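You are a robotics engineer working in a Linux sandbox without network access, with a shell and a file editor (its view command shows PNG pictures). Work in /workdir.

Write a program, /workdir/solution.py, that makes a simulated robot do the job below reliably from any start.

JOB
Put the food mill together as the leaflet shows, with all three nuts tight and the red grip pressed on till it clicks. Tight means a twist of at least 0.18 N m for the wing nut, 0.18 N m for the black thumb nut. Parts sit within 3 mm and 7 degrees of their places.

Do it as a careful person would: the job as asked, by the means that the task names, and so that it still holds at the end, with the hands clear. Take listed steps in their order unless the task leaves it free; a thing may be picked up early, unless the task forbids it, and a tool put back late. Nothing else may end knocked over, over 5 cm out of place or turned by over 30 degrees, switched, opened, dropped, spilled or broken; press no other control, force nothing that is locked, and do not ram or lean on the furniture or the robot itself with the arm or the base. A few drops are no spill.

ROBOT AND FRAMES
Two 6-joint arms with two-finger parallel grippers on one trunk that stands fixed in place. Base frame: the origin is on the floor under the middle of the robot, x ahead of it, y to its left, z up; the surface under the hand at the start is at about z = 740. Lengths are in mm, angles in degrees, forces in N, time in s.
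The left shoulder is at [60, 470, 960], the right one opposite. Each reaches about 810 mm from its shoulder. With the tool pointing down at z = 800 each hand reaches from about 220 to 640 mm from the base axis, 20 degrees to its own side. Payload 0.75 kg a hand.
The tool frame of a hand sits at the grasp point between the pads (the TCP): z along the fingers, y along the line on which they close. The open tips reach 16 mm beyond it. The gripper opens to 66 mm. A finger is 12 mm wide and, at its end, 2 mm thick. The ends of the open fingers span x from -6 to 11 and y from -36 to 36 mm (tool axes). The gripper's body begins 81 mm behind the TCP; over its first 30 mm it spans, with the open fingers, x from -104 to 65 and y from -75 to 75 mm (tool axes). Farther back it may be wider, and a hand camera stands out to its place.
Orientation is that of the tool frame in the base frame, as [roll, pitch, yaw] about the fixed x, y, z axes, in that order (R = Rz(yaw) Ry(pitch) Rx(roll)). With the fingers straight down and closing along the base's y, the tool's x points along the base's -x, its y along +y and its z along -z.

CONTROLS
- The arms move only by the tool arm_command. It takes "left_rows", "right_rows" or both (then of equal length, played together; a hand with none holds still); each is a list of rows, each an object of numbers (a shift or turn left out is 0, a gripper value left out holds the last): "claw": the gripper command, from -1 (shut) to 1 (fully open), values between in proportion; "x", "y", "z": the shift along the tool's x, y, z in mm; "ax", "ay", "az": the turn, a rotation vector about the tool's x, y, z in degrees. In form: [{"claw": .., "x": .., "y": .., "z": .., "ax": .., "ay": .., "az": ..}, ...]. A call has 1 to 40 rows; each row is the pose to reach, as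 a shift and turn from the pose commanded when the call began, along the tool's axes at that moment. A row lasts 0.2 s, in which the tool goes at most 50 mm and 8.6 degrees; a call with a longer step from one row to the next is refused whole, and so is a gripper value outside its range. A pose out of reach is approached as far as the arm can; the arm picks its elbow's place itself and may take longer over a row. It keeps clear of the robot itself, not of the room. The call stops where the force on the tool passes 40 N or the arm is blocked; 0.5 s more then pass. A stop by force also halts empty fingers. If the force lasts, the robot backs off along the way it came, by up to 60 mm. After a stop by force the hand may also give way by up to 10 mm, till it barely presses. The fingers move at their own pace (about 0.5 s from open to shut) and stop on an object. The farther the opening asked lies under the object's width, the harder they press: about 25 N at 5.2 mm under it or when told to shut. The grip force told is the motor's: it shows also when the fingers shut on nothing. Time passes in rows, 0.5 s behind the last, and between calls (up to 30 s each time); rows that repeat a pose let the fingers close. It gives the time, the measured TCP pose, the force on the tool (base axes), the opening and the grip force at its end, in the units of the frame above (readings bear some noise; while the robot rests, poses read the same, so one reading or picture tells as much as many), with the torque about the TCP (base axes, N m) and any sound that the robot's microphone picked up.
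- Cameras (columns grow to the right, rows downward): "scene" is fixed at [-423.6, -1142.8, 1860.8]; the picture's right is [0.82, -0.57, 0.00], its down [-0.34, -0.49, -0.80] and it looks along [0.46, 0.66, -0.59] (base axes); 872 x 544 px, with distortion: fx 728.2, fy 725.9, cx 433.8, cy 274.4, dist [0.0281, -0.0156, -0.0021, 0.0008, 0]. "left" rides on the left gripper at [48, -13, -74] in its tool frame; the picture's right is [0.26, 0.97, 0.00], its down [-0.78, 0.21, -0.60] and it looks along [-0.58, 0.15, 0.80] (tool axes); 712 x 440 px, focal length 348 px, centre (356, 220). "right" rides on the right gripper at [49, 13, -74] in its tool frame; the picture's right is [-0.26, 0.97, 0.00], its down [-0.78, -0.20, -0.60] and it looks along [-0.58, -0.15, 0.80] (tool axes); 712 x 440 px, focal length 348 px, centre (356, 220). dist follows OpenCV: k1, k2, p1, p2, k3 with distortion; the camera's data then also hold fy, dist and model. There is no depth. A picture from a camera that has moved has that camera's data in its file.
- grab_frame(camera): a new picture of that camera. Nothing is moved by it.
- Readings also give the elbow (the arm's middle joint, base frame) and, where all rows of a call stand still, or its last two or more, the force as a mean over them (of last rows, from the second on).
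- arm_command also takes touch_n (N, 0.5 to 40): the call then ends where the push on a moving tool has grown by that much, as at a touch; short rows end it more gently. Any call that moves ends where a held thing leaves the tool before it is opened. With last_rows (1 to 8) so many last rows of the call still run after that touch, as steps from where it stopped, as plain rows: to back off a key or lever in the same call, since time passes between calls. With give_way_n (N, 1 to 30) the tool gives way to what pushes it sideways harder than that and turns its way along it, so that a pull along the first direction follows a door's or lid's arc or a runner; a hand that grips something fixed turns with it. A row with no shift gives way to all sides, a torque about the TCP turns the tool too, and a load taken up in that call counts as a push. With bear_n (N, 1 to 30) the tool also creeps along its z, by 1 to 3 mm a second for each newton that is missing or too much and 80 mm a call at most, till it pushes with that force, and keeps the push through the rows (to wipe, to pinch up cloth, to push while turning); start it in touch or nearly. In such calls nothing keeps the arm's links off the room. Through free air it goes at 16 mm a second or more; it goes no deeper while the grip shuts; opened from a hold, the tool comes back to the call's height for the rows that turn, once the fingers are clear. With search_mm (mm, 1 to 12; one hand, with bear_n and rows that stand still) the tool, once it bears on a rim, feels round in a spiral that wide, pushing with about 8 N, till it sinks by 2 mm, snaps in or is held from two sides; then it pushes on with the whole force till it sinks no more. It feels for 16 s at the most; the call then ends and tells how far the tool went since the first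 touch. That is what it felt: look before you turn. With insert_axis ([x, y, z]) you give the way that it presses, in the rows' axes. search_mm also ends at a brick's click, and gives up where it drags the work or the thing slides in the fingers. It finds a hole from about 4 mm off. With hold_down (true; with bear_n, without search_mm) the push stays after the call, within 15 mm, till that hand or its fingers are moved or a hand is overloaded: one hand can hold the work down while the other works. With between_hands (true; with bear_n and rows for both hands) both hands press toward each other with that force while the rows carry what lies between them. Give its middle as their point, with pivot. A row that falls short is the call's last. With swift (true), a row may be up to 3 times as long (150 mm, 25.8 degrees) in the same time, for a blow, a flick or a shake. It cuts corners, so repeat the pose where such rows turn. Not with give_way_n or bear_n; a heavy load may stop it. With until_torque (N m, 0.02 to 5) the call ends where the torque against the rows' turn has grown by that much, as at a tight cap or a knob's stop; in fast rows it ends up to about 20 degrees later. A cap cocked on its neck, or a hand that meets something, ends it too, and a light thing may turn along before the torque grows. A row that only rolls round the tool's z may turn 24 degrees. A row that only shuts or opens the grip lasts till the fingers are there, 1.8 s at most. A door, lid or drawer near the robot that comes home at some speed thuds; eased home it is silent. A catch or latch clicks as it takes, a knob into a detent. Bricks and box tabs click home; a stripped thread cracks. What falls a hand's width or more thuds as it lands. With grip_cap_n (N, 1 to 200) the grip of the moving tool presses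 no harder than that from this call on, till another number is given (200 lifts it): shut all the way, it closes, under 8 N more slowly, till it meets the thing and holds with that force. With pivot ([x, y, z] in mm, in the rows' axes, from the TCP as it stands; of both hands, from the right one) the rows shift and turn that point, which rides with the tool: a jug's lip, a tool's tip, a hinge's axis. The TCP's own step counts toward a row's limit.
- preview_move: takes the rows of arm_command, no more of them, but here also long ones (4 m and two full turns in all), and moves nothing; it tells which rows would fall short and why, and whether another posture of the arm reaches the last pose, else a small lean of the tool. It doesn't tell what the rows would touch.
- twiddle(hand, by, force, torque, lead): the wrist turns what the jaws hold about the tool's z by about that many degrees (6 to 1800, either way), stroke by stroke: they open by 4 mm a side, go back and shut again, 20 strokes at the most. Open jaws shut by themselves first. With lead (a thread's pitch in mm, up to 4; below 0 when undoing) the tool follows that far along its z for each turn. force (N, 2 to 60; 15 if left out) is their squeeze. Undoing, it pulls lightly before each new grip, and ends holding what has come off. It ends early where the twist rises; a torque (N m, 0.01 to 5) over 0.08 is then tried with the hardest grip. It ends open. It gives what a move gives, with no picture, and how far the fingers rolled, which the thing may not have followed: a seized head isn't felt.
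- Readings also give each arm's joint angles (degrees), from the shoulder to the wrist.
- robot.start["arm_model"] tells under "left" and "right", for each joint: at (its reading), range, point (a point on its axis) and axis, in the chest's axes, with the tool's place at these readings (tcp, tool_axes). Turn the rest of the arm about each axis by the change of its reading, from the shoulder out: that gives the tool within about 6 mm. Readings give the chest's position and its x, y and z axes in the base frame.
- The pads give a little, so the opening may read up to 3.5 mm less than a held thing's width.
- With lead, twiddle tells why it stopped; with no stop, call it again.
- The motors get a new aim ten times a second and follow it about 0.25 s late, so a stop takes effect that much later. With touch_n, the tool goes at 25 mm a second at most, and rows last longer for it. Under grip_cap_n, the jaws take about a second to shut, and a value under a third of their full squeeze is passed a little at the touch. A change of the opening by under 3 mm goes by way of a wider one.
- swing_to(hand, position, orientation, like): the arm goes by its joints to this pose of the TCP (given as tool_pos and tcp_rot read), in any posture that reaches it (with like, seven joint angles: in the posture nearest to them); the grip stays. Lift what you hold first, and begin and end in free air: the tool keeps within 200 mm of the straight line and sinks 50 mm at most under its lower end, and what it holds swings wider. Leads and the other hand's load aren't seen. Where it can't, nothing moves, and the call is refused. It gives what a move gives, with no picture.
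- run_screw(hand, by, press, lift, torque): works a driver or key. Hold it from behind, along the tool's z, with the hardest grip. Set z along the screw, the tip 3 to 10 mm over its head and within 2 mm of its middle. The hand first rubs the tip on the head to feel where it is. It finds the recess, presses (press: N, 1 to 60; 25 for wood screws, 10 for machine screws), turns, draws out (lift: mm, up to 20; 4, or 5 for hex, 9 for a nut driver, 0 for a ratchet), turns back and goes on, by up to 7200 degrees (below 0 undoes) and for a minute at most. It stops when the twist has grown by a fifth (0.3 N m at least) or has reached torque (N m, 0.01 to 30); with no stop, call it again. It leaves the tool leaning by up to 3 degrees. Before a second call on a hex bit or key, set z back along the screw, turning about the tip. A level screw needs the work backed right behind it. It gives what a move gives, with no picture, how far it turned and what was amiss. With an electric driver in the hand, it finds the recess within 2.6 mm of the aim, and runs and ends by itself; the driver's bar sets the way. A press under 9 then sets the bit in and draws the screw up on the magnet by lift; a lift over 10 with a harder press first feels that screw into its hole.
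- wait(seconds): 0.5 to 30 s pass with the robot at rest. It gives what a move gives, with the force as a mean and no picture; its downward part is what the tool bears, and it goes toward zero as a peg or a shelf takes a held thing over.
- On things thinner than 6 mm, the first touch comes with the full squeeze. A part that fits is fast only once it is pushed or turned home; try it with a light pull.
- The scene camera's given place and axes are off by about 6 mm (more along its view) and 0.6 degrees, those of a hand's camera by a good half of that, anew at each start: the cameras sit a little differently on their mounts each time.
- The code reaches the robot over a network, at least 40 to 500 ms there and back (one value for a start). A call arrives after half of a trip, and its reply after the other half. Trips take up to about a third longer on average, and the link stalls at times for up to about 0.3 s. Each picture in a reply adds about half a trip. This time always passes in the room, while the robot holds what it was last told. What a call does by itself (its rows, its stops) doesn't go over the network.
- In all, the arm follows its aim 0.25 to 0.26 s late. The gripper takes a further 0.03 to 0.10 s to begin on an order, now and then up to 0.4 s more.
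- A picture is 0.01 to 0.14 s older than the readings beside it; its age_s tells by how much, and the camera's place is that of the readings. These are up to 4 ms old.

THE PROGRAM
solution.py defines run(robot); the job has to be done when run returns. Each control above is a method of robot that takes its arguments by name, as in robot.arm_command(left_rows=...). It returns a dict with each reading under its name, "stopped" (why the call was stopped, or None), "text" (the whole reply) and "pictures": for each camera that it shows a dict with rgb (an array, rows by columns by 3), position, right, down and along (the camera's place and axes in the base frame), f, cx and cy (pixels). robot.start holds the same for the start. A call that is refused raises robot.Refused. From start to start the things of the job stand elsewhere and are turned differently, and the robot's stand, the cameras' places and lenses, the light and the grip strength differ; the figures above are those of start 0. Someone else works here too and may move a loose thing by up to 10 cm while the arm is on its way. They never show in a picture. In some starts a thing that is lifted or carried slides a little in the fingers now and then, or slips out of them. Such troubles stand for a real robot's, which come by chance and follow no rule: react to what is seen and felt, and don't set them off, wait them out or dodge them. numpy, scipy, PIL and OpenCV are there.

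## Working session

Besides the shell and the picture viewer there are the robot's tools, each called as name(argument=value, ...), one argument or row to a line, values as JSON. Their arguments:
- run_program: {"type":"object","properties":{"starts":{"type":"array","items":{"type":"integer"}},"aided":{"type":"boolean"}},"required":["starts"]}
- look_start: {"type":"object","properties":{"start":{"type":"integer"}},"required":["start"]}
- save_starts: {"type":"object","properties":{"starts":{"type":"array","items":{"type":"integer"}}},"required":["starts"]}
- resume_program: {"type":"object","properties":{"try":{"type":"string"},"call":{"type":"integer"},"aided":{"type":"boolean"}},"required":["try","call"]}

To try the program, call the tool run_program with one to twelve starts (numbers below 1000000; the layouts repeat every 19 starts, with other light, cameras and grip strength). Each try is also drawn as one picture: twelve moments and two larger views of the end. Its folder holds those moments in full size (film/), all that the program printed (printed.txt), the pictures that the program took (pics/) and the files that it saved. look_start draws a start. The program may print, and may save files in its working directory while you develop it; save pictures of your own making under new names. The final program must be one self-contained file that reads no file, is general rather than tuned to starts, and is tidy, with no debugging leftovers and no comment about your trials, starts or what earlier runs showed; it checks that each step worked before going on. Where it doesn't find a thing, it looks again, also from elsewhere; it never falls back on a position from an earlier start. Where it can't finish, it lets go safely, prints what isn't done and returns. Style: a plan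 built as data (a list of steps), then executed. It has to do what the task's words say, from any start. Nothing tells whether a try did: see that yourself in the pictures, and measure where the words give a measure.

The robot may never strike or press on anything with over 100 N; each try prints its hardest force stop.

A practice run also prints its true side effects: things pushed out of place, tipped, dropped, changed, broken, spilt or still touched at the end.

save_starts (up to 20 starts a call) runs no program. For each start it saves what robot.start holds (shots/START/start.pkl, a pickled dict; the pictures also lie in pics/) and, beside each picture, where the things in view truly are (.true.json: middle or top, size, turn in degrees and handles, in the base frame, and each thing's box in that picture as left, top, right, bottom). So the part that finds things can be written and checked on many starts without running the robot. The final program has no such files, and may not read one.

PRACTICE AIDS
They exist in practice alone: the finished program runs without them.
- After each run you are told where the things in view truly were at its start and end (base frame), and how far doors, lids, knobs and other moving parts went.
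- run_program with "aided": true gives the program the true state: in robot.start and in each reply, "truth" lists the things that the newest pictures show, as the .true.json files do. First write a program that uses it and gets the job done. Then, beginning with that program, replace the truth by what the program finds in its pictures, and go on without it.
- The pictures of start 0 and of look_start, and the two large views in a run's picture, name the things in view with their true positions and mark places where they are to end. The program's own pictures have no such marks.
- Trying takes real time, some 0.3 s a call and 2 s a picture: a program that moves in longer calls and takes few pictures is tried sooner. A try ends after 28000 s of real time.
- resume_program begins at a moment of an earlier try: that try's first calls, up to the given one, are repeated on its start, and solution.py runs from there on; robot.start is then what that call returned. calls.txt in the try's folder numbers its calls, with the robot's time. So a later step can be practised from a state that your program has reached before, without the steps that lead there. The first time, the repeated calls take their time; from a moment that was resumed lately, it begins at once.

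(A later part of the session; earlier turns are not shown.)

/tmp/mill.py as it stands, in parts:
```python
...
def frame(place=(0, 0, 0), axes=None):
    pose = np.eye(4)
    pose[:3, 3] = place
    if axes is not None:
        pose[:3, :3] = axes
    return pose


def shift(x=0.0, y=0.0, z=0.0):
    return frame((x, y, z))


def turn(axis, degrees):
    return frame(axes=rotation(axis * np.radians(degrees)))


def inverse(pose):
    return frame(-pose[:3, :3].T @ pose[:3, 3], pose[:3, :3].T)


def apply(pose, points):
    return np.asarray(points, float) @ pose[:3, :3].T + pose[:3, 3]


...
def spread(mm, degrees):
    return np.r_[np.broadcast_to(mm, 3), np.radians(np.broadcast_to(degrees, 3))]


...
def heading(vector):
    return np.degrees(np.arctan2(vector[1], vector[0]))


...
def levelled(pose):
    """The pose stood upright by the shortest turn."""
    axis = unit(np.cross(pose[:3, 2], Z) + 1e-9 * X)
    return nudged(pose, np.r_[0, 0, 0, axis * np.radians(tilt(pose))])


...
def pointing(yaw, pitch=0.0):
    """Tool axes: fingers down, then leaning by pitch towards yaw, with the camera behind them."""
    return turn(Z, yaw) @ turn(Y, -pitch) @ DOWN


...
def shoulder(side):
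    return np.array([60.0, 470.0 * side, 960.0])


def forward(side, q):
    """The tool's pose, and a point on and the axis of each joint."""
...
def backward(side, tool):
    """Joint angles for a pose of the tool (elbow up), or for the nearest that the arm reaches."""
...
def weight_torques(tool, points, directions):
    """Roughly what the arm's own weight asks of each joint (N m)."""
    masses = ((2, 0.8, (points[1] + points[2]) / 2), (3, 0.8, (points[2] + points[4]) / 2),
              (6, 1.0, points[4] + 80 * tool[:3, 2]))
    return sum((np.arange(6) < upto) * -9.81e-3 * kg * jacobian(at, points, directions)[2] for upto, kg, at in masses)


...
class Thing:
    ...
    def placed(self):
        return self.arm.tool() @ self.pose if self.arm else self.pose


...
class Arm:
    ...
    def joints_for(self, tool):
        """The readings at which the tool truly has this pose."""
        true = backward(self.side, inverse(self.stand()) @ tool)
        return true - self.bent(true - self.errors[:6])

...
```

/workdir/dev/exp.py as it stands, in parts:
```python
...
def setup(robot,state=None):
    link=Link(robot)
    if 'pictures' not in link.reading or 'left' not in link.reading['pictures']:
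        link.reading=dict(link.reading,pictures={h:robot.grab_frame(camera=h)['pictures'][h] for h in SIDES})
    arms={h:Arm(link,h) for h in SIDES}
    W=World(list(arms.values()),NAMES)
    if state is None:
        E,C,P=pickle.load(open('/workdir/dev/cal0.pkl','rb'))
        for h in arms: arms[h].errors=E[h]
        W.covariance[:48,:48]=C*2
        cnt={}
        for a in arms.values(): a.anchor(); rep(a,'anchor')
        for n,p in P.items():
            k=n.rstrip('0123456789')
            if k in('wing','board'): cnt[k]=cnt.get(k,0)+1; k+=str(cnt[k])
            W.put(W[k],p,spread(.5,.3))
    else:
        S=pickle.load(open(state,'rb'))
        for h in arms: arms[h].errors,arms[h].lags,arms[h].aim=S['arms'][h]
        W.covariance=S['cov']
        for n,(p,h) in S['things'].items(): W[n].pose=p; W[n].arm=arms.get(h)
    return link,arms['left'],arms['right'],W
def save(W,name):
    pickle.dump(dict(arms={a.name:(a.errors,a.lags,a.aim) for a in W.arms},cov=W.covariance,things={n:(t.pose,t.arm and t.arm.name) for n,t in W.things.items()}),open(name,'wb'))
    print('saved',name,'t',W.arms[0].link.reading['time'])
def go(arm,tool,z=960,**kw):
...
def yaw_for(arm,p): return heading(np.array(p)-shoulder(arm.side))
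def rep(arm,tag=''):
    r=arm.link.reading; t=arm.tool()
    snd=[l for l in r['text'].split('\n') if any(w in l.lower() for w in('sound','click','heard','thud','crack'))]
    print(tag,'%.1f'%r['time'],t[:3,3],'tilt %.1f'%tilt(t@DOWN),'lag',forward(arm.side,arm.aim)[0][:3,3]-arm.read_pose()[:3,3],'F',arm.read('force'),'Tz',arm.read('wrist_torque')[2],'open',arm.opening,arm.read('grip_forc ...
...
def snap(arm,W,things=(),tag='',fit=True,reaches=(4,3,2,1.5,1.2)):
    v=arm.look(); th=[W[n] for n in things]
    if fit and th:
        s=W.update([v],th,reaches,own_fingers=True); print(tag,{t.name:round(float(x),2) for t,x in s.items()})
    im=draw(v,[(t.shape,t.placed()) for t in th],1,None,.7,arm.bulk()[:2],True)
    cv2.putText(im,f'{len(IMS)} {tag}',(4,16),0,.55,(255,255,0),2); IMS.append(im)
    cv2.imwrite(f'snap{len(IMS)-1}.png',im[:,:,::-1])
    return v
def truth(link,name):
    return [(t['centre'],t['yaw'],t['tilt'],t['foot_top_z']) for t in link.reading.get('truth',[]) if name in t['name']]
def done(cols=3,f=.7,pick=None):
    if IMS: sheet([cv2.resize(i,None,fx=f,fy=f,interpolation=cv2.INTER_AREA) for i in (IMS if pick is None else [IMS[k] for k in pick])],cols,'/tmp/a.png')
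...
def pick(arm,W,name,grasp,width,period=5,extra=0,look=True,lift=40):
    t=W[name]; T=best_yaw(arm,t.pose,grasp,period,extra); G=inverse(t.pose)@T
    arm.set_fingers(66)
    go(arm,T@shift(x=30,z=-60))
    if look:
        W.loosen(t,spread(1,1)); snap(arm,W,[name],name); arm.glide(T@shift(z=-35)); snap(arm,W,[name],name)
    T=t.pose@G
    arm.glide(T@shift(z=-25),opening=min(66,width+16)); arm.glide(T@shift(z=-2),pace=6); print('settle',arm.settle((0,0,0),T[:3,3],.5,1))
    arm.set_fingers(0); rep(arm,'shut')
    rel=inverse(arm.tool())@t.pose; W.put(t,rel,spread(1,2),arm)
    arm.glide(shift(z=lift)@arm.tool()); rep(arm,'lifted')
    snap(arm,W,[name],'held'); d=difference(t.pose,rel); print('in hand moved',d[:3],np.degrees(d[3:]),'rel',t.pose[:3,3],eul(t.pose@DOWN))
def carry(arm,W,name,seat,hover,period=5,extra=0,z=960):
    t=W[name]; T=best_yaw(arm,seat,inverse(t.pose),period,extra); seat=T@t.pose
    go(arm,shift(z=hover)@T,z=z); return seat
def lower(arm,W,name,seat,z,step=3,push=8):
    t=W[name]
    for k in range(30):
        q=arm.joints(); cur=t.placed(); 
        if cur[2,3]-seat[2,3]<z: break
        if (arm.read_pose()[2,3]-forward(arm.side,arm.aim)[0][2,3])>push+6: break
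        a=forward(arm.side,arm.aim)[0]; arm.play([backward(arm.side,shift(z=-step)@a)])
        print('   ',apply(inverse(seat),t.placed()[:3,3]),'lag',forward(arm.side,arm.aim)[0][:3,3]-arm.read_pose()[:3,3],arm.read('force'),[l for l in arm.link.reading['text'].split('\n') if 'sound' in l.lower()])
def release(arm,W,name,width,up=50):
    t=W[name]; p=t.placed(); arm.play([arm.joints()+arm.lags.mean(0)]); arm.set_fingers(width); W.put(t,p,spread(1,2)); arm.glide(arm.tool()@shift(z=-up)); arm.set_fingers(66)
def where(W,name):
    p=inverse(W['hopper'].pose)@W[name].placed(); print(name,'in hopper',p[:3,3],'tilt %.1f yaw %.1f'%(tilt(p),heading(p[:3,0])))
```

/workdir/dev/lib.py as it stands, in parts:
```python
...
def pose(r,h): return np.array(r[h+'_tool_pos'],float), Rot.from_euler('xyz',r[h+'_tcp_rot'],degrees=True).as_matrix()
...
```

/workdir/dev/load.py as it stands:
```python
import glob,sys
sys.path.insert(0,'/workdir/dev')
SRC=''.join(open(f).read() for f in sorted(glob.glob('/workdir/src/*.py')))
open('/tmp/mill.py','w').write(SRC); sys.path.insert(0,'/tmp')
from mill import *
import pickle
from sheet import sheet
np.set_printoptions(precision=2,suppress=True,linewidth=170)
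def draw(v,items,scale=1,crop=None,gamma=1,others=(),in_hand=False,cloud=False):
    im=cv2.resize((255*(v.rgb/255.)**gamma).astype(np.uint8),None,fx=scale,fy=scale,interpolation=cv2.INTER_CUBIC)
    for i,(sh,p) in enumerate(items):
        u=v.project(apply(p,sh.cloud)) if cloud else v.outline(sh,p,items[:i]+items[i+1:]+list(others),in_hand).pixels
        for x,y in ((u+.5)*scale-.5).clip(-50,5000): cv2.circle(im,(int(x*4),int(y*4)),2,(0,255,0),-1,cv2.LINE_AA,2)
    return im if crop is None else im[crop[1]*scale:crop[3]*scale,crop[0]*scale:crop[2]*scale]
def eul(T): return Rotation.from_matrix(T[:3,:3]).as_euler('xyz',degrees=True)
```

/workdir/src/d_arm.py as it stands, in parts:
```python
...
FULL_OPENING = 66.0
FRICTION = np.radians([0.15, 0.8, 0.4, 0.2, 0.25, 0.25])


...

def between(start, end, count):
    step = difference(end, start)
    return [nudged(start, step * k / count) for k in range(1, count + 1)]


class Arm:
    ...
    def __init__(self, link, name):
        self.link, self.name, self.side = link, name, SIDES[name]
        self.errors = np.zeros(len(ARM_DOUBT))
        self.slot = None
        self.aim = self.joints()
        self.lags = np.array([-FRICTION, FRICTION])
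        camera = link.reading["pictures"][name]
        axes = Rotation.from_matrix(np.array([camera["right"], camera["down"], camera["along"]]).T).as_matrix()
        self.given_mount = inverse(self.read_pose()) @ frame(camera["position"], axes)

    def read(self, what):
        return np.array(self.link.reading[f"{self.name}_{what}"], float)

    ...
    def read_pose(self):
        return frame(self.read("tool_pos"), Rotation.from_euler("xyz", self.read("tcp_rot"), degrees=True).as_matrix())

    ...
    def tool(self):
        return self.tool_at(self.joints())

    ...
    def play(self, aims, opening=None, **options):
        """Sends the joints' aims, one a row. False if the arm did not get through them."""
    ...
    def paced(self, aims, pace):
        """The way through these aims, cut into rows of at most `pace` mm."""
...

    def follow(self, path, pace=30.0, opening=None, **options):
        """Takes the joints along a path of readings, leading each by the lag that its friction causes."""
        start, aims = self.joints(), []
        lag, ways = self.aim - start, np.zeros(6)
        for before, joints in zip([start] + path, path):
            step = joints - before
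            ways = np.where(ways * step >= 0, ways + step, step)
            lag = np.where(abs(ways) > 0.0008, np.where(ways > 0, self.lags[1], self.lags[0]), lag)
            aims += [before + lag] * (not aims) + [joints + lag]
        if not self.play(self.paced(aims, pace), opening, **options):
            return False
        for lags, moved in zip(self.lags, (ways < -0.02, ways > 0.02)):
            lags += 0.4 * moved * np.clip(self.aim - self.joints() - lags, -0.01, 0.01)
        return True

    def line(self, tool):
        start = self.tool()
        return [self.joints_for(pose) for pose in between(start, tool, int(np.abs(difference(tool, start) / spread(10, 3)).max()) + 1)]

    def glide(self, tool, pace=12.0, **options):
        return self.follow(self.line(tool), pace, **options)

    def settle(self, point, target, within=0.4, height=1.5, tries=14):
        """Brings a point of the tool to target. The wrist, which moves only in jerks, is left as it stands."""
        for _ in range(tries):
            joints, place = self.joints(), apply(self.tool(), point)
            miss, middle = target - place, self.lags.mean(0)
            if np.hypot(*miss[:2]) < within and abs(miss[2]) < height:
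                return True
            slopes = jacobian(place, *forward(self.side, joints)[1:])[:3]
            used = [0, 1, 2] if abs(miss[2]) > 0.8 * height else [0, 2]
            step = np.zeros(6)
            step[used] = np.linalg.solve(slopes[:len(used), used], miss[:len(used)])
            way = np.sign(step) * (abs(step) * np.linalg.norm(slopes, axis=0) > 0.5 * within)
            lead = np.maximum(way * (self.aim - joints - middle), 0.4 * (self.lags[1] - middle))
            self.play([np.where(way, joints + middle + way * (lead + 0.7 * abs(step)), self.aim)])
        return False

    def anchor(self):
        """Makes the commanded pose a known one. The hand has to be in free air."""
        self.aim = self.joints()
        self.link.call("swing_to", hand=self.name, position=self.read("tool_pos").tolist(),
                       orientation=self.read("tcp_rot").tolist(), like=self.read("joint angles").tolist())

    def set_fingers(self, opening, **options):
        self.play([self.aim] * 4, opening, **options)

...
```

```bash
cd /workdir && python3 - <<'E'
s=open('src/d_arm.py').read()
s=s.replace('''FRICTION = np.radians([0.15, 0.8, 0.4, 0.2, 0.25, 0.25])
''','')
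s=s.replace("        self.lags = np.array([-FRICTION, FRICTION])\n","")
s=s.replace('''def between(''','''def slackness(side, joints):
    """How far each joint's aim lies from the joint at rest, and how much farther it must lead to move it."""
    load = weight_torques(*forward(side, joints))
    return (np.radians(load * [0, -0.135, -0.115, -0.4, -0.4, 0]),
            np.radians([0.135, 0.2 + 0.075 * abs(load[1]), 0.33, 0.18, 0.22, 0.125]))


def between(''')
a=s.index('    def follow('); b=s.index('    def line(')
s=s[:a]+'''    def follow(self, path, pace=30.0, opening=None, **options):
        """Takes the joints along a path of readings, leading each by the lag that its friction causes."""
        start, aims, gone = self.joints(), [], np.zeros(6)
        sag, friction = slackness(self.side, start)
        way = np.clip((self.aim - start - sag) / friction, -1, 1)
        for before, joints in zip([start] + path, path):
            step = joints - before
            gone = np.where(gone * step >= 0, gone + step, step)
            way = np.where(abs(gone) > 0.0008, np.sign(gone), way)
            sag, friction = slackness(self.side, joints)
            aims += [before + sag + way * friction] * (not aims) + [joints + sag + way * friction]
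        return self.play(self.paced(aims, pace), opening, **options)

'''+s[b:]
s=s.replace('''            miss, middle = target - place, self.lags.mean(0)
''','''            miss, (sag, friction) = target - place, slackness(self.side, joints)
''').replace('''            lead = np.maximum(way * (self.aim - joints - middle), 0.4 * (self.lags[1] - middle))
            self.play([np.where(way, joints + middle + way''','''            lead = np.maximum(way * (self.aim - joints - sag), 0.5 * friction)
            self.play([np.where(way, joints + sag + way''')
s=s.replace('''    def anchor(''','''    def relax(self):
        """Takes all push off the joints."""
        self.play([self.joints() + slackness(self.side, self.joints())[0]])

    def anchor(''')
open('src/d_arm.py','w').write(s)
s=open('dev/exp.py').read()
s=s.replace("arms[h].errors,arms[h].lags,arms[h].aim=","arms[h].errors,arms[h].aim=").replace("(a.errors,a.lags,a.aim)","(a.errors,a.aim)").replace("arm.play([arm.joints()+arm.lags.mean(0)])","arm.relax()")
a=s.index('def lower('); b=s.index('def release(')
s=s[:a]+'''def sounds(arm): return [l for l in arm.link.reading['text'].split('\\n') if any(w in l.lower() for w in('sound','heard','click'))]
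def lower(arm,W,name,seat,z,step=3,push=8,arc=2):
    t=W[name]; out=[]
    q=arm.joints(); sag,fr=slackness(arm.side,q); arm.aim0=arm.aim
    aim=arm.aim.copy(); aim[1]=q[1]+sag[1]+fr[1]; z0=arm.read_pose()[2,3]; r=np.hypot(*(arm.tool()[:2,3]-shoulder(arm.side)[:2]))
    for k in range(1,30):
        if k<=arc: aim[1]+=step/r
        else: aim=backward(arm.side,shift(z=-step)@forward(arm.side,aim)[0])
        arm.play([aim.copy()]); cur=t.placed(); ex=arm.read_pose()[2,3]-(z0-k*step)
        out.append('%s ex%.1f F%s%s'%(np.round(cur[:3,3]-seat[:3,3],1),ex,np.round(arm.read('force')),sounds(arm) or ''))
        if cur[2,3]-seat[2,3]<z or ex>push: break
    print('   '+'\\n   '.join(out))
'''+s[b:]
s=s.replace("    arm.glide(shift(z=lift)@arm.tool()); rep(arm,'lifted')\n","""    ok=arm.glide(shift(z=lift)@arm.tool()); rep(arm,'lifted')
    if not ok:
        W.put(t,T@inverse(G),spread(4,3)); arm.set_fingers(66); arm.glide(T@shift(x=30,z=-60)); snap(arm,W,[name],'again',reaches=(20,15,10,8,6,4,3,2,1.5)); return pick(arm,W,name,grasp,width,period,extra,look,lift)
""")
open('dev/exp.py','w').write(s)
E
cat > solution.py <<'E'
import sys; sys.path.insert(0,'/workdir/dev')
from exp import *
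def run(robot):
    link,L,R,W=setup(robot)
    go(R,frame((300,-380,1050))@DOWN)
    H=W['hopper']
    for y in (-50,50):
        p=H.pose[:3,3]+[0,0,220]; go(L,frame(p)@pointing(yaw_for(L,p)+y)@shift(x=40)); snap(L,W,['hopper'],'hopper')
    pick(L,W,'disc',shift(z=21)@DOWN,14)
    seat=carry(L,W,'disc',H.pose@shift(z=LEDGE_Z),15); snap(L,W,['disc','hopper'],'over'); L.settle(W['disc'].pose[:3,3],apply(seat,(0,0,8)))
    lower(L,W,'disc',seat,-3,push=5); rep(L,'down')
    release(L,W,'disc',30); snap(L,W,['disc','hopper'],'placed'); where(W,'disc'); print(truth(link,'disc'))
    pick(L,W,'paddle',shift(z=70)@DOWN,12)
    seat=carry(L,W,'paddle',W['disc'].pose@shift(z=3.5),40); snap(L,W,['paddle','hopper'],'over')
    T=shift(z=20)@seat@inverse(W['paddle'].pose); L.glide(T); snap(L,W,['paddle','hopper'],'over'); L.settle(W['paddle'].pose[:3,3],apply(seat,(0,0,19)))
    lower(L,W,'paddle',seat,-3); rep(L,'down')
    release(L,W,'paddle',30); snap(L,W,['paddle','hopper'],'placed'); where(W,'paddle'); print(truth(link,'paddle'))
    save(W,'s2.pkl'); done(pick=range(-9,0))
E
```

```text
(no output)
```

run_program(
  starts=[0],
  aided=true,
)

```text
start 0: the program ran to its end; ended at 128 s after 86 calls; force stops 0; side effects: none; picture: runs/012_start0/film.png
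truly, at the start (base frame, mm): food mill hopper middle [420.0, 100.0, 806.0], turned -93.0 degrees; sieve disc middle [290.0, 323.0, 758.0], turned 27.0 degrees; mill paddle middle [465.0, 413.0, 800.0], turned 11.0 degrees; spacer sleeve middle [352.0, 427.0, 770.0], turned 28.0 degrees; bridge bar middle [334.0, -300.0, 751.0], turned -55.0 degrees; mill crank middle [332.0, -114.0, 761.0], turned 148.0 degrees; wing nut middle [564.0, -270.0, 749.0], turned 145.0 degrees; wing nut middle [265.0, -67.0, 757.0], turned 90.0 degrees; black thumb nut middle [452.0, -165.0, 757.0], turned 29.0 degrees; red crank grip middle [537.0, -69.0, 768.0], turned 115.0 degrees; blue drying board middle [398.0, -163.0, 744.0], turned -89.0 degrees; blue drying board middle [406.0, 370.0, 753.0], turned -90.0 degrees; mill leaflet middle [732.0, 44.0, 873.0], turned -91.0 degrees
truly, at the end (base frame, mm): food mill hopper middle [420.0, 100.0, 806.0], turned -93.0 degrees; sieve disc middle [381.0, 102.0, 794.0], turned 12.0 degrees; mill paddle middle [381.0, 101.0, 838.0], turned -30.0 degrees; spacer sleeve middle [352.0, 427.0, 770.0], turned 28.0 degrees; bridge bar middle [334.0, -300.0, 751.0], turned -55.0 degrees; mill crank middle [332.0, -114.0, 761.0], turned 148.0 degrees; wing nut middle [564.0, -270.0, 749.0], turned 145.0 degrees; wing nut middle [265.0, -67.0, 757.0], turned 90.0 degrees; black thumb nut middle [452.0, -165.0, 757.0], turned 29.0 degrees; red crank grip middle [537.0, -69.0, 768.0], turned 115.0 degrees; blue drying board middle [398.0, -163.0, 744.0], turned -89.0 degrees; blue drying board middle [406.0, 370.0, 753.0], turned -90.0 degrees; mill leaflet middle [732.0, 44.0, 873.0], turned -91.0 degrees
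anchor 0.9 [ 338.14   83.71 1019.9 ] tilt 6.9 lag [0.  0.4 2.6] F [0.5 0.3 1.8] Tz 0.02 open 65.9 0.0 None []
anchor 1.9 [ 268.27 -106.89 1069.46] tilt 1.5 lag [-0.1 -0.5  2.1] F [0.1 1.8 3. ] Tz -0.02 open 65.9 0.0 None []
hopper {'hopper': 0.8}
hopper {'hopper': 0.75}
disc {'disc': 0.79}
disc {'disc': 0.78}
settle True
shut 37.1 [290.1  323.35 769.67] tilt 0.2 lag [ 3.19 -1.39  5.69] F [ 1.7 -1.6 -0.9] Tz -0.09 open 13.0 24.6 None []
lifted 39.0 [289.26 324.89 809.17] tilt 0.3 lag [ 6.93 -4.48  7.95] F [ 0.3  0.4 -7.6] Tz -0.02 open 13.0 24.8 None []
held {'disc': 0.69}
in hand moved [-0.3   0.01  0.19] [ 0.02 -0.09 -0.13] rel [ 0.01  0.06 20.59] [  0.1   -0.26 -60.23]
over {'disc': 0.73, 'hopper': 0.0}
   [-1.3  0.5  3.4] ex-1.1 F[-4.  4.  2.]
   [-1.5  0.5  1.2] ex-0.3 F[ 2. -2.  2.]
   [-1.5  0.3 -0.3] ex1.1 F[-4.  6.  5.]
   [-1.6  0.4 -0.4] ex4.1 F[-4.  6.  9.]
   [-1.5  0.4 -0.5] ex7.0 F[-6.  6. 14.]
down 66.3 [379.69 102.49 804.71] tilt 1.1 lag [-0.17 -1.26 -3.64] F [-5.8  6.3 14. ] Tz -0.01 open 13.0 25.5 None []
placed {'disc': 0.66, 'hopper': 0.81}
disc in hopper [-1.17  0.36 44.01] tilt 0.5 yaw 15.3
[([380.0, 103.0, 794.0], 12.0, 0, [784.0, 803.0])]
paddle {'paddle': 0.81}
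paddle {'paddle': 0.75}
settle True
shut 92.6 [464.91 413.16 819.32] tilt 0.1 lag [ 1.2  -0.37  2.19] F [-2.9 -0.8  3.3] Tz 0.01 open 11.0 25.0 None []
lifted 94.8 [463.85 412.4  857.76] tilt 0.1 lag [ 7.27 -0.11 16.76] F [ 0.9 -1.  -7.2] Tz -0.02 open 11.0 25.2 None []
held {'paddle': 0.73}
in hand moved [-0.13  0.02  0.4 ] [-0.05  0.05  0.25] rel [-0.41  0.02 70.55] [  0.08   0.01 -20.2 ]
over {'paddle': 0.44, 'hopper': 0.85}
over {'paddle': 0.44, 'hopper': 0.82}
   [-0.8  0.8 14.1] ex-1.2 F[-7.  7. -1.]
   [-0.8  0.5 12. ] ex-0.3 F[-3.  4.  1.]
   [ 0.4 -0.7 10.3] ex0.9 F[ 2. -2.  4.]
   [ 0.7 -0.8  7.7] ex1.3 F[ 1. -2.  2.]
   [ 0.5 -0.8  5.6] ex2.2 F[ 1. -2.  3.]
   [ 0.7 -1.   2.4] ex2.0 F[ 1. -1.  3.]
   [ 0.9 -1.2  0.2] ex2.8 F[ 2. -1.  6.]
   [ 2.  -1.8 -0.2] ex5.3 F[ 2. -3. 10.]
   [ 2.5 -2.3 -0.4] ex8.1 F[ 3. -3. 13.]
down 120.6 [380.84 101.1  858.41] tilt 0.8 lag [ 0.05  0.46 -2.8 ] F [ 3.  -3.  13.4] Tz -0.07 open 11.1 24.8 None []
placed {'paddle': 0.48, 'hopper': 0.84}
paddle in hopper [ 0.86 -1.51 46.64] tilt 0.5 yaw -25.1
[([381.0, 101.0, 838.0], -30.0, 0, [787.0, 889.0])]
saved s2.pkl t 127.1
```

```bash
cd /workdir && head -24 runs/012_start0/printed.txt
```

```text
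anchor 0.9 [ 338.14   83.71 1019.9 ] tilt 6.9 lag [0.  0.4 2.6] F [0.5 0.3 1.8] Tz 0.02 open 65.9 0.0 None []
anchor 1.9 [ 268.27 -106.89 1069.46] tilt 1.5 lag [-0.1 -0.5  2.1] F [0.1 1.8 3. ] Tz -0.02 open 65.9 0.0 None []
hopper {'hopper': 0.8}
hopper {'hopper': 0.75}
disc {'disc': 0.79}
disc {'disc': 0.78}
settle True
shut 37.1 [290.1  323.35 769.67] tilt 0.2 lag [ 3.19 -1.39  5.69] F [ 1.7 -1.6 -0.9] Tz -0.09 open 13.0 24.6 None []
lifted 39.0 [289.26 324.89 809.17] tilt 0.3 lag [ 6.93 -4.48  7.95] F [ 0.3  0.4 -7.6] Tz -0.02 open 13.0 24.8 None []
held {'disc': 0.69}
in hand moved [-0.3   0.01  0.19] [ 0.02 -0.09 -0.13] rel [ 0.01  0.06 20.59] [  0.1   -0.26 -60.23]
over {'disc': 0.73, 'hopper': 0.0}
   [-1.3  0.5  3.4] ex-1.1 F[-4.  4.  2.]
   [-1.5  0.5  1.2] ex-0.3 F[ 2. -2.  2.]
   [-1.5  0.3 -0.3] ex1.1 F[-4.  6.  5.]
   [-1.6  0.4 -0.4] ex4.1 F[-4.  6.  9.]
   [-1.5  0.4 -0.5] ex7.0 F[-6.  6. 14.]
down 66.3 [379.69 102.49 804.71] tilt 1.1 lag [-0.17 -1.26 -3.64] F [-5.8  6.3 14. ] Tz -0.01 open 13.0 25.5 None []
placed {'disc': 0.66, 'hopper': 0.81}
disc in hopper [-1.17  0.36 44.01] tilt 0.5 yaw 15.3
[([380.0, 103.0, 794.0], 12.0, 0, [784.0, 803.0])]
paddle {'paddle': 0.81}
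paddle {'paddle': 0.75}
settle True
```

View /tmp/a.png

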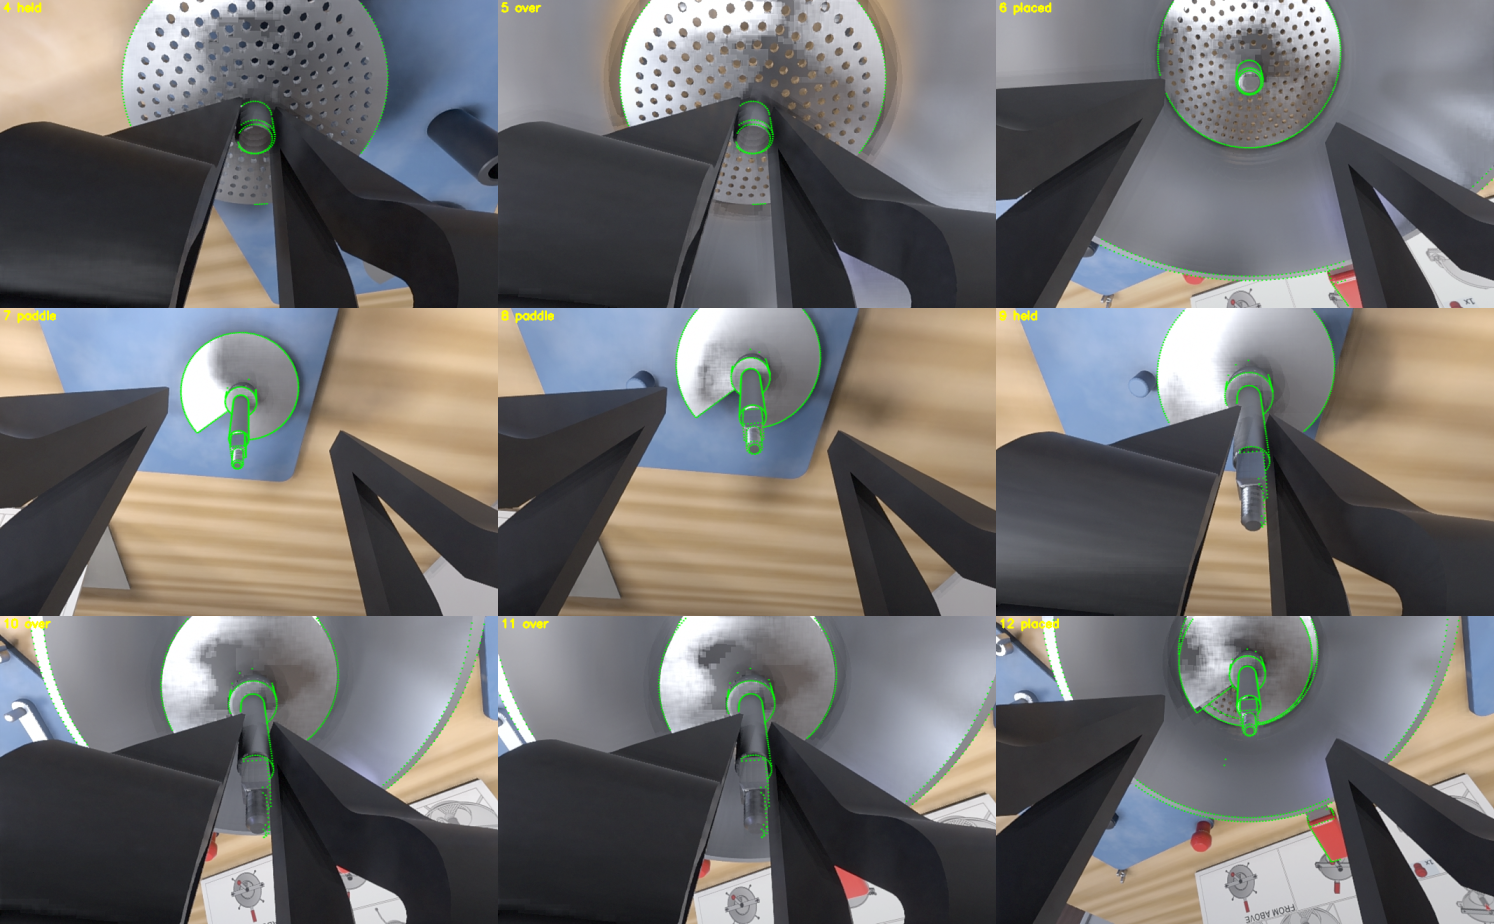

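```bash
cd /workdir
sed -i "s/    link=Link(robot)$/    link=Link(robot)\n    if state: link.call('wait',seconds=.5)/" dev/exp.py
cat > solution.py <<'E'
import sys; sys.path.insert(0,'/workdir/dev')
from exp import *
def run(robot):
    link,L,R,W=setup(robot)
    go(R,frame((300,-380,1050))@DOWN)
    H=W['hopper']
    def look():
        p=H.pose[:3,3]+[0,0,220]; go(L,frame(p)@pointing(yaw_for(L,p),10)@shift(x=40,z=-20)); snap(L,W,['hopper'],'hopper',reaches=(12,10,8,6,4,3,2,1.5)); print(H.pose[:3,3],heading(H.pose[:3,0]),truth(link,'hopper'))
    look()
    for ang,d,turnby in ((0,(70,0,0),0),(0,(-90,0,0),0),(-45,(0,0,0),40)):
        c=H.pose[:3,3]
        T=frame(c)@turn(Z,ang)@shift(x=-91,z=105)@turn(Y,-33)@pointing(90)
        if abs(L.joints_for(T)[5])>2: T=T@turn(Z,180)
        print(np.degrees(L.joints_for(T)))
        L.set_fingers(30); go(L,T@shift(z=-50)); L.glide(T); L.settle((0,0,0),T[:3,3],1); L.set_fingers(0); rep(L,'shut'); snap(L,W,['hopper'],'grip',fit=False)
        rel=inverse(L.tool())@H.pose; P0=H.pose
        for k in range(1,6):
            P=frame(np.array(d)*k/5+[0,0,4])@P0@turn(Z,turnby*k/5); L.glide(P@inverse(rel),pace=5); rep(L,'drag'); print('    err',L.tool()[:3,3]-(P@inverse(rel))[:3,3])
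        W.put(H,levelled(L.tool()@rel),spread(5,5)); H.pose[2,3]=740
        snap(L,W,['hopper'],'dragged',fit=False); print(truth(link,'hopper'))
        L.glide(H.pose@inverse(rel)); L.relax(); L.set_fingers(30); L.glide(L.tool()@shift(z=-50)); L.set_fingers(66)
        look()
    done()
E
```

```text
(no output)
```

run_program(
  starts=[0],
  aided=true,
)

```text
start 0: the program ran to its end; ended at 119 s after 63 calls; force stops 0; side effects: none; picture: runs/013_start0/film.png
truly, at the start (base frame, mm): food mill hopper middle [420.0, 100.0, 806.0], turned -93.0 degrees; sieve disc middle [290.0, 323.0, 758.0], turned 27.0 degrees; mill paddle middle [465.0, 413.0, 800.0], turned 11.0 degrees; spacer sleeve middle [352.0, 427.0, 770.0], turned 28.0 degrees; bridge bar middle [334.0, -300.0, 751.0], turned -55.0 degrees; mill crank middle [332.0, -114.0, 761.0], turned 148.0 degrees; wing nut middle [564.0, -270.0, 749.0], turned 145.0 degrees; wing nut middle [265.0, -67.0, 757.0], turned 90.0 degrees; black thumb nut middle [452.0, -165.0, 757.0], turned 29.0 degrees; red crank grip middle [537.0, -69.0, 768.0], turned 115.0 degrees; blue drying board middle [398.0, -163.0, 744.0], turned -89.0 degrees; blue drying board middle [406.0, 370.0, 753.0], turned -90.0 degrees; mill leaflet middle [732.0, 44.0, 873.0], turned -91.0 degrees
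truly, at the end (base frame, mm): food mill hopper middle [384.0, 107.0, 806.0], turned -60.0 degrees; sieve disc middle [290.0, 323.0, 758.0], turned 27.0 degrees; mill paddle middle [465.0, 413.0, 800.0], turned 11.0 degrees; spacer sleeve middle [352.0, 427.0, 770.0], turned 28.0 degrees; bridge bar middle [334.0, -300.0, 751.0], turned -55.0 degrees; mill crank middle [332.0, -114.0, 761.0], turned 148.0 degrees; wing nut middle [564.0, -270.0, 749.0], turned 145.0 degrees; wing nut middle [265.0, -67.0, 757.0], turned 90.0 degrees; black thumb nut middle [452.0, -165.0, 757.0], turned 29.0 degrees; red crank grip middle [537.0, -69.0, 768.0], turned 115.0 degrees; blue drying board middle [406.0, 370.0, 753.0], turned -90.0 degrees; blue drying board middle [398.0, -163.0, 744.0], turned -89.0 degrees; mill leaflet middle [732.0, 44.0, 873.0], turned -91.0 degrees
 [-8.9  8.   4.7] Tz 0.04 open 3.5 25.4 None []
    err [-8.35 -5.08 -0.2 ]
drag 30.9 [352.37  96.09 850.07] tilt 32.5 lag [11.01  1.69  4.99] F [-8.5  7.8  3.4] Tz 0.03 open 3.4 24.6 None []
    err [-7.99 -5.81  0.19]
[([481.0, 95.0, 807.0], -93.0, 1, [738.0, 877.0])]
hopper {'hopper': 0.76}
[441.55  97.72 740.43] -2.27008364464735 [([480.0, 95.0, 806.0], -92.0, 0, [740.0, 872.0])]
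[ 60.12  25.67 103.53 -38.07  46.97   4.83]
shut 56.5 [350.66  97.45 844.72] tilt 33.1 lag [ 0.65 -3.65  4.41] F [-0.7  3.6  1.4] Tz -0.21 open 3.5 25.3 None []
drag 58.9 [337.04 100.33 847.62] tilt 33.2 lag [-2.77 -5.93 14.7 ] F [ 7.7 -9.9 -6. ] Tz -0.19 open 3.7 25.6 None []
    err [ 4.37  2.88 -1.11]
drag 61.2 [319.17 101.21 847.98] tilt 33.2 lag [-2.92 -6.71 13.73] F [ 6.9 -9.1 -6.6] Tz -0.28 open 3.7 25.4 None []
    err [ 4.5   3.76 -0.74]
drag 63.6 [301.94 100.87 848.17] tilt 33.2 lag [-4.22 -6.3  12.77] F [ 7.7 -9.4 -7.5] Tz -0.22 open 3.7 25.6 None []
    err [ 5.28  3.43 -0.56]
drag 65.9 [282.44 101.09 847.16] tilt 33.2 lag [-3.2  -6.37 12.97] F [ 5.4 -9.8 -6.6] Tz 0.06 open 3.7 24.9 None []
    err [ 3.78  3.64 -1.56]
drag 68.3 [264.93 100.2  847.05] tilt 33.2 lag [-3.8  -5.41 12.64] F [ 5.4 -9.1 -6.8] Tz -0.18 open 3.7 25.1 None []
    err [ 4.26  2.76 -1.68]
[([394.0, 101.0, 807.0], -91.0, 1, [739.0, 875.0])]
hopper {'hopper': 0.8}
[353.87 102.58 740.98] -0.7907157544609132 [([393.0, 101.0, 806.0], -91.0, 0, [740.0, 872.0])]
[ 51.21   6.36 135.7  -33.03  10.59 -42.41]
shut 96.3 [290.86 165.95 847.05] tilt 33.4 lag [ 2.56 -4.53  4.07] F [-4.7  3.1  3.3] Tz 0.04 open 2.8 25.3 None []
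drag 98.3 [279.68 154.93 849.91] tilt 33.4 lag [ 4.91 -2.45  4.98] F [-2.6  5.3  0.1] Tz -0.41 open 2.8 25.3 None []
    err [-2.93 -1.64 -1.12]
drag 100.0 [273.84 144.97 851.22] tilt 33.3 lag [ 3.55 -2.9   3.63] F [-3.3  4.7  0.3] Tz -0.56 open 2.8 25.0 None []
    err [-1.93 -1.14  0.22]
drag 101.8 [268.83 134.55 851.12] tilt 33.5 lag [ 2.88 -3.89  3.69] F [-2.3  6.5  0.4] Tz -0.53 open 2.8 25.4 None []
    err [-1.6  -0.26  0.15]
drag 103.8 [264.76 122.85 850.12] tilt 33.6 lag [ 2.73 -4.18  4.67] F [-1.9  7.5 -0.9] Tz -0.54 open 3.1 25.1 None []
    err [-1.96 -0.03 -0.83]
drag 105.5 [263.69 110.47 849.43] tilt 33.4 lag [ 1.72 -4.11  5.48] F [-1.   7.4  1.3] Tz -0.48 open 3.4 25.0 None []
    err [-1.01 -0.07 -1.49]
[([385.0, 108.0, 807.0], -60.0, 1, [738.0, 876.0])]
hopper {'hopper': 0.26}
[353.49  96.27 740.57] 40.46334287219084 [([384.0, 107.0, 806.0], -60.0, 0, [740.0, 872.0])]
```

```bash
cd /workdir && head -24 runs/013_start0/printed.txt
```

```text
anchor 0.9 [ 338.14   83.71 1019.9 ] tilt 6.9 lag [0.  0.4 2.6] F [0.5 0.3 1.8] Tz 0.02 open 65.9 0.0 None []
anchor 1.9 [ 268.27 -106.89 1069.46] tilt 1.5 lag [-0.1 -0.5  2.1] F [0.1 1.8 3. ] Tz -0.02 open 65.9 0.0 None []
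hopper {'hopper': 0.78}
[380.78 102.5  740.77] -2.7350701880646797 [([420.0, 100.0, 806.0], -93.0, 0, [740.0, 872.0])]
[ 67.76  21.44 110.88 -39.56  48.85  13.87]
shut 19.1 [290.36 101.9  845.88] tilt 32.9 lag [ 2.67 -4.01  4.59] F [-3.3  7.7  2.1] Tz -0.09 open 3.8 25.9 None []
drag 21.3 [297.3   97.46 849.52] tilt 32.8 lag [ 9.46 -0.03  4.74] F [-7.   7.5  3.4] Tz -0.03 open 3.4 25.0 None []
    err [-7.07 -4.44 -0.36]
drag 23.7 [311.01  96.88 850.52] tilt 32.8 lag [10.23  0.59  4.23] F [-5.7  8.2  2.2] Tz -0.07 open 3.4 24.8 None []
    err [-7.35 -5.02  0.64]
drag 26.1 [325.98  97.16 849.03] tilt 32.6 lag [9.01 0.41 5.6 ] F [-7.   7.8  2.9] Tz -0.1 open 3.4 24.7 None []
    err [-6.38 -4.74 -0.84]
drag 28.4 [338.01  96.82 849.68] tilt 32.6 lag [11.07  0.81  5.14] F [-8.9  8.   4.7] Tz 0.04 open 3.5 25.4 None []
    err [-8.35 -5.08 -0.2 ]
drag 30.9 [352.37  96.09 850.07] tilt 32.5 lag [11.01  1.69  4.99] F [-8.5  7.8  3.4] Tz 0.03 open 3.4 24.6 None []
    err [-7.99 -5.81  0.19]
[([481.0, 95.0, 807.0], -93.0, 1, [738.0, 877.0])]
hopper {'hopper': 0.76}
[441.55  97.72 740.43] -2.27008364464735 [([480.0, 95.0, 806.0], -92.0, 0, [740.0, 872.0])]
[ 60.12  25.67 103.53 -38.07  46.97   4.83]
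shut 56.5 [350.66  97.45 844.72] tilt 33.1 lag [ 0.65 -3.65  4.41] F [-0.7  3.6  1.4] Tz -0.21 open 3.5 25.3 None []
drag 58.9 [337.04 100.33 847.62] tilt 33.2 lag [-2.77 -5.93 14.7 ] F [ 7.7 -9.9 -6. ] Tz -0.19 open 3.7 25.6 None []
    err [ 4.37  2.88 -1.11]
drag 61.2 [319.17 101.21 847.98] tilt 33.2 lag [-2.92 -6.71 13.73] F [ 6.9 -9.1 -6.6] Tz -0.28 open 3.7 25.4 None []
```

View /tmp/a.png

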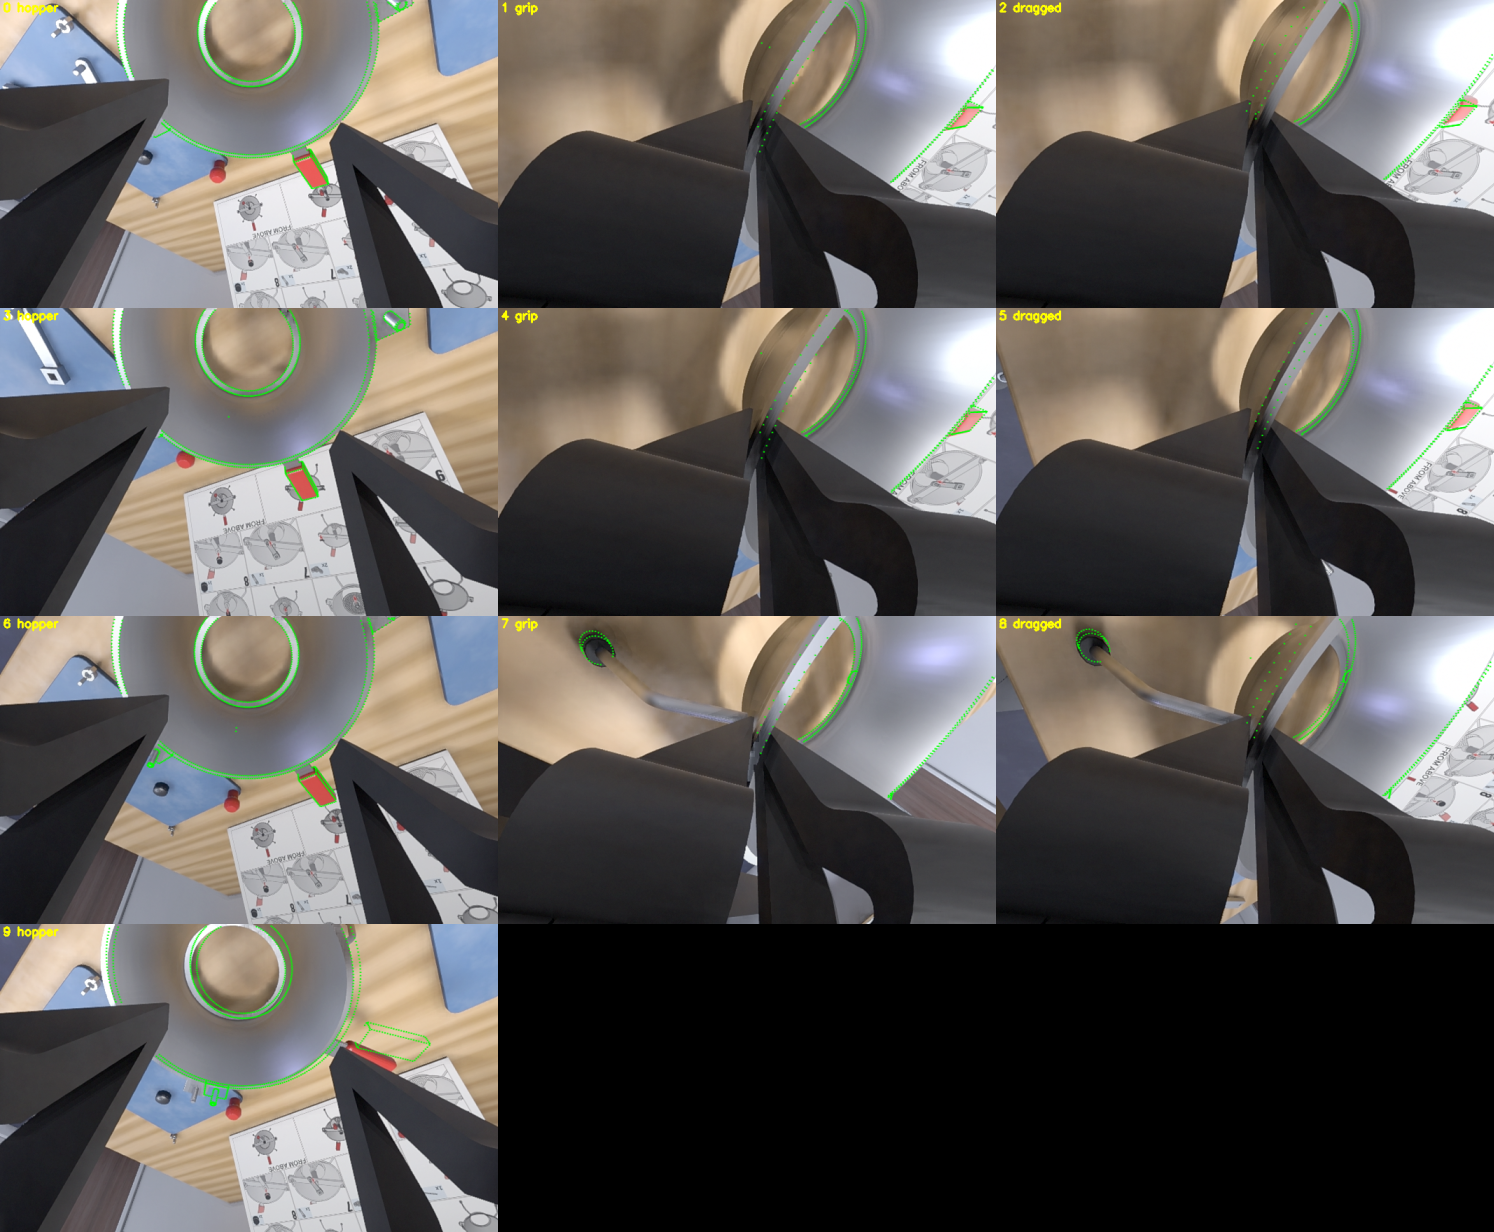

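```bash
cd /workdir
cat > solution.py <<'E'
import sys; sys.path.insert(0,'/workdir/dev')
from exp import *
def run(robot):
    link,L,R,W=setup(robot,'/workdir/runs/012_start0/s2.pkl')
    H=W['hopper']
    pick(L,W,'sleeve',shift(z=40)@DOWN,22)
    seat=carry(L,W,'sleeve',W['paddle'].pose@shift(z=22.3),90,z=980); snap(L,W,['sleeve','hopper','paddle'],'over'); 
    L.settle(W['sleeve'].pose[:3,3],apply(seat,(0,0,83)))
    lower(L,W,'sleeve',seat,-3,step=6,push=9,arc=0); rep(L,'down')
    release(L,W,'sleeve',36,70); snap(L,W,['sleeve','hopper','paddle'],'placed'); where(W,'sleeve'); print(truth(link,'sleeve'))
    go(L,frame((300,380,1050))@DOWN)
    B=W['bar']
    G=shift(x=-60,z=14.5)@pointing(0,22)
    if abs(R.joints_for(B.pose@G)[5])>2: print('far roll')
    print(np.degrees(R.joints_for(B.pose@G)),np.degrees(R.joints_for(B.pose@turn(Z,180)@G)))
    pick(R,W,'bar',G,22,period=180)
    seat=carry(R,W,'bar',H.pose@shift(z=RIM_Z)@turn(Z,90),55,period=180); snap(R,W,['bar','hopper','paddle'],'over'); rep(R)
    save(W,'s3.pkl'); done(pick=range(-9,0))
E
```

```text
(no output)
```

resume_program(
  try="012_start0",
  call=86,
  aided=true,
)

```text
start 0: the program ran to its end; ended at 246 s after 81 calls; force stops 1, the hardest at 40 N; side effects: mill bar is still touched; mill bar does not stay where it was left; picture: runs/014_start0/film.png
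truly, at the start (base frame, mm): food mill hopper middle [420.0, 100.0, 806.0], turned -93.0 degrees; sieve disc middle [290.0, 323.0, 758.0], turned 27.0 degrees; mill paddle middle [465.0, 413.0, 800.0], turned 11.0 degrees; spacer sleeve middle [352.0, 427.0, 770.0], turned 28.0 degrees; bridge bar middle [334.0, -300.0, 751.0], turned -55.0 degrees; mill crank middle [332.0, -114.0, 761.0], turned 148.0 degrees; wing nut middle [564.0, -270.0, 749.0], turned 145.0 degrees; wing nut middle [265.0, -67.0, 757.0], turned 90.0 degrees; black thumb nut middle [452.0, -165.0, 757.0], turned 29.0 degrees; red crank grip middle [537.0, -69.0, 768.0], turned 115.0 degrees; blue drying board middle [398.0, -163.0, 744.0], turned -89.0 degrees; blue drying board middle [406.0, 370.0, 753.0], turned -90.0 degrees; mill leaflet middle [732.0, 44.0, 873.0], turned -91.0 degrees
truly, at the end (base frame, mm): food mill hopper middle [420.0, 100.0, 806.0], turned -93.0 degrees; sieve disc middle [382.0, 101.0, 794.0], turned 12.0 degrees; mill paddle middle [382.0, 100.0, 838.0], turned -30.0 degrees; spacer sleeve middle [382.0, 100.0, 830.0], turned -14.0 degrees; bridge bar middle [384.0, 103.0, 912.0], turned 87.0 degrees; mill crank middle [334.0, -113.0, 761.0], turned 148.0 degrees; wing nut middle [564.0, -270.0, 748.0], turned 142.0 degrees; wing nut middle [267.0, -67.0, 757.0], turned 90.0 degrees; black thumb nut middle [454.0, -164.0, 757.0], turned 29.0 degrees; red crank grip middle [539.0, -68.0, 768.0], turned 115.0 degrees; blue drying board middle [400.0, -162.0, 744.0], turned -89.0 degrees; blue drying board middle [406.0, 370.0, 753.0], turned -90.0 degrees; mill leaflet middle [732.0, 44.0, 873.0], turned -91.0 degrees
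sleeve {'sleeve': 0.81}
sleeve {'sleeve': 0.8}
settle True
shut 148.6 [351.61 427.41 789.1 ] tilt 0.6 lag [ 4.08 -0.86  3.04] F [-3.7  1.   1.6] Tz 0.06 open 20.7 24.6 None []
lifted 150.6 [351.01 427.51 828.42] tilt 0.5 lag [ 7.11 -1.05  9.42] F [-1.1 -0.2 -7.3] Tz -0.03 open 20.7 24.8 None []
held {'sleeve': 0.72}
in hand moved [-0.29 -0.06  0.3 ] [-0.11 -0.11 -0.01] rel [ 0.25 -0.39 40.02] [  0.22  -0.07 -34.94]
over {'sleeve': 0.64, 'hopper': 0.77, 'paddle': 0.49}
   [-1.4  1.  79. ] ex1.1 F[ 1. -1.  4.]
   [-1.3  1.  72.5] ex0.7 F[-0. -1.  4.]
   [-0.9  0.2 66.9] ex1.0 F[ 2. -2.  5.]
   [-1.1  0.6 60.4] ex0.5 F[ 2. -1.  4.]
   [-1.3  0.7 54.6] ex0.7 F[ 1. -0.  4.]
   [-1.2  0.6 48.2] ex0.3 F[ 1. -1.  5.]
   [-1.2  0.8 41.9] ex0.0 F[ 1. -1.  5.]
   [-1.3  0.7 36.2] ex0.3 F[ 2. -1.  4.]
   [-1.6  0.8 30.1] ex0.2 F[ 3. -2.  4.]
   [-1.6  0.8 23.8] ex-0.1 F[ 2. -2.  4.]
   [-1.6  0.6 17.6] ex-0.3 F[ 2. -2.  5.]
   [-1.7  0.7 11.9] ex0.0 F[ 2. -1.  4.]
   [-1.9  0.7  5.1] ex-0.8 F[ 2. -1.  4.]
   [-2.1  0.9 -0.2] ex-0.1 F[ 1. -2.  7.]
   [-1.4 -0.2 -0.4] ex5.6 F[ 3. -2. 15.]
   [ 0.1 -1.9 -0.7] ex11.2 F[ 0.  1. 19.]
down 189.1 [381.72  99.39 848.98] tilt 0.6 lag [-1.97  0.79 -7.82] F [ 0.3  0.9 18.7] Tz -0.12 open 20.7 24.8 None []
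placed {'sleeve': 0.75, 'hopper': 0.82, 'paddle': 0.47}
sleeve in hopper [ 1.27 -2.78 68.46] tilt 1.3 yaw -11.8
[([382.0, 100.0, 830.0], -14.0, 0, [809.0, 851.0])]
far roll
[ 53.05  23.89 124.54 -28.54  39.65 134.29] [   7.19   28.7   119.47   33.49   46.87 -142.09]
bar {'bar': 0.93}
bar {'bar': 0.93}
settle False
shut 228.9 [ 300.45 -251.32  767.58] tilt 19.2 lag [ 0.1  -0.83 -1.23] F [-2.3 -0.4  5.7] Tz -0.1 open 21.5 25.2 None []
lifted 230.8 [ 301.57 -250.12  810.11] tilt 19.0 lag [3.49 4.16 7.34] F [-0.3 -0.6 -8.1] Tz 0.12 open 21.5 24.9 None []
held {'bar': 0.81}
in hand moved [-0.5   0.83  0.24] [-0.86 -0.43  0.24] rel [-50.36  -1.13  38.47] [-1.39 22.15  1.28]
over {'bar': 0.29, 'hopper': 0.73, 'paddle': 0.67}
 245.0 [379.51  41.61 930.28] tilt 22.7 lag [-2.64  2.65 -0.3 ] F [2.5 1.7 3.2] Tz 0.01 open 21.5 24.7 None []
saved s3.pkl t 245.0
```

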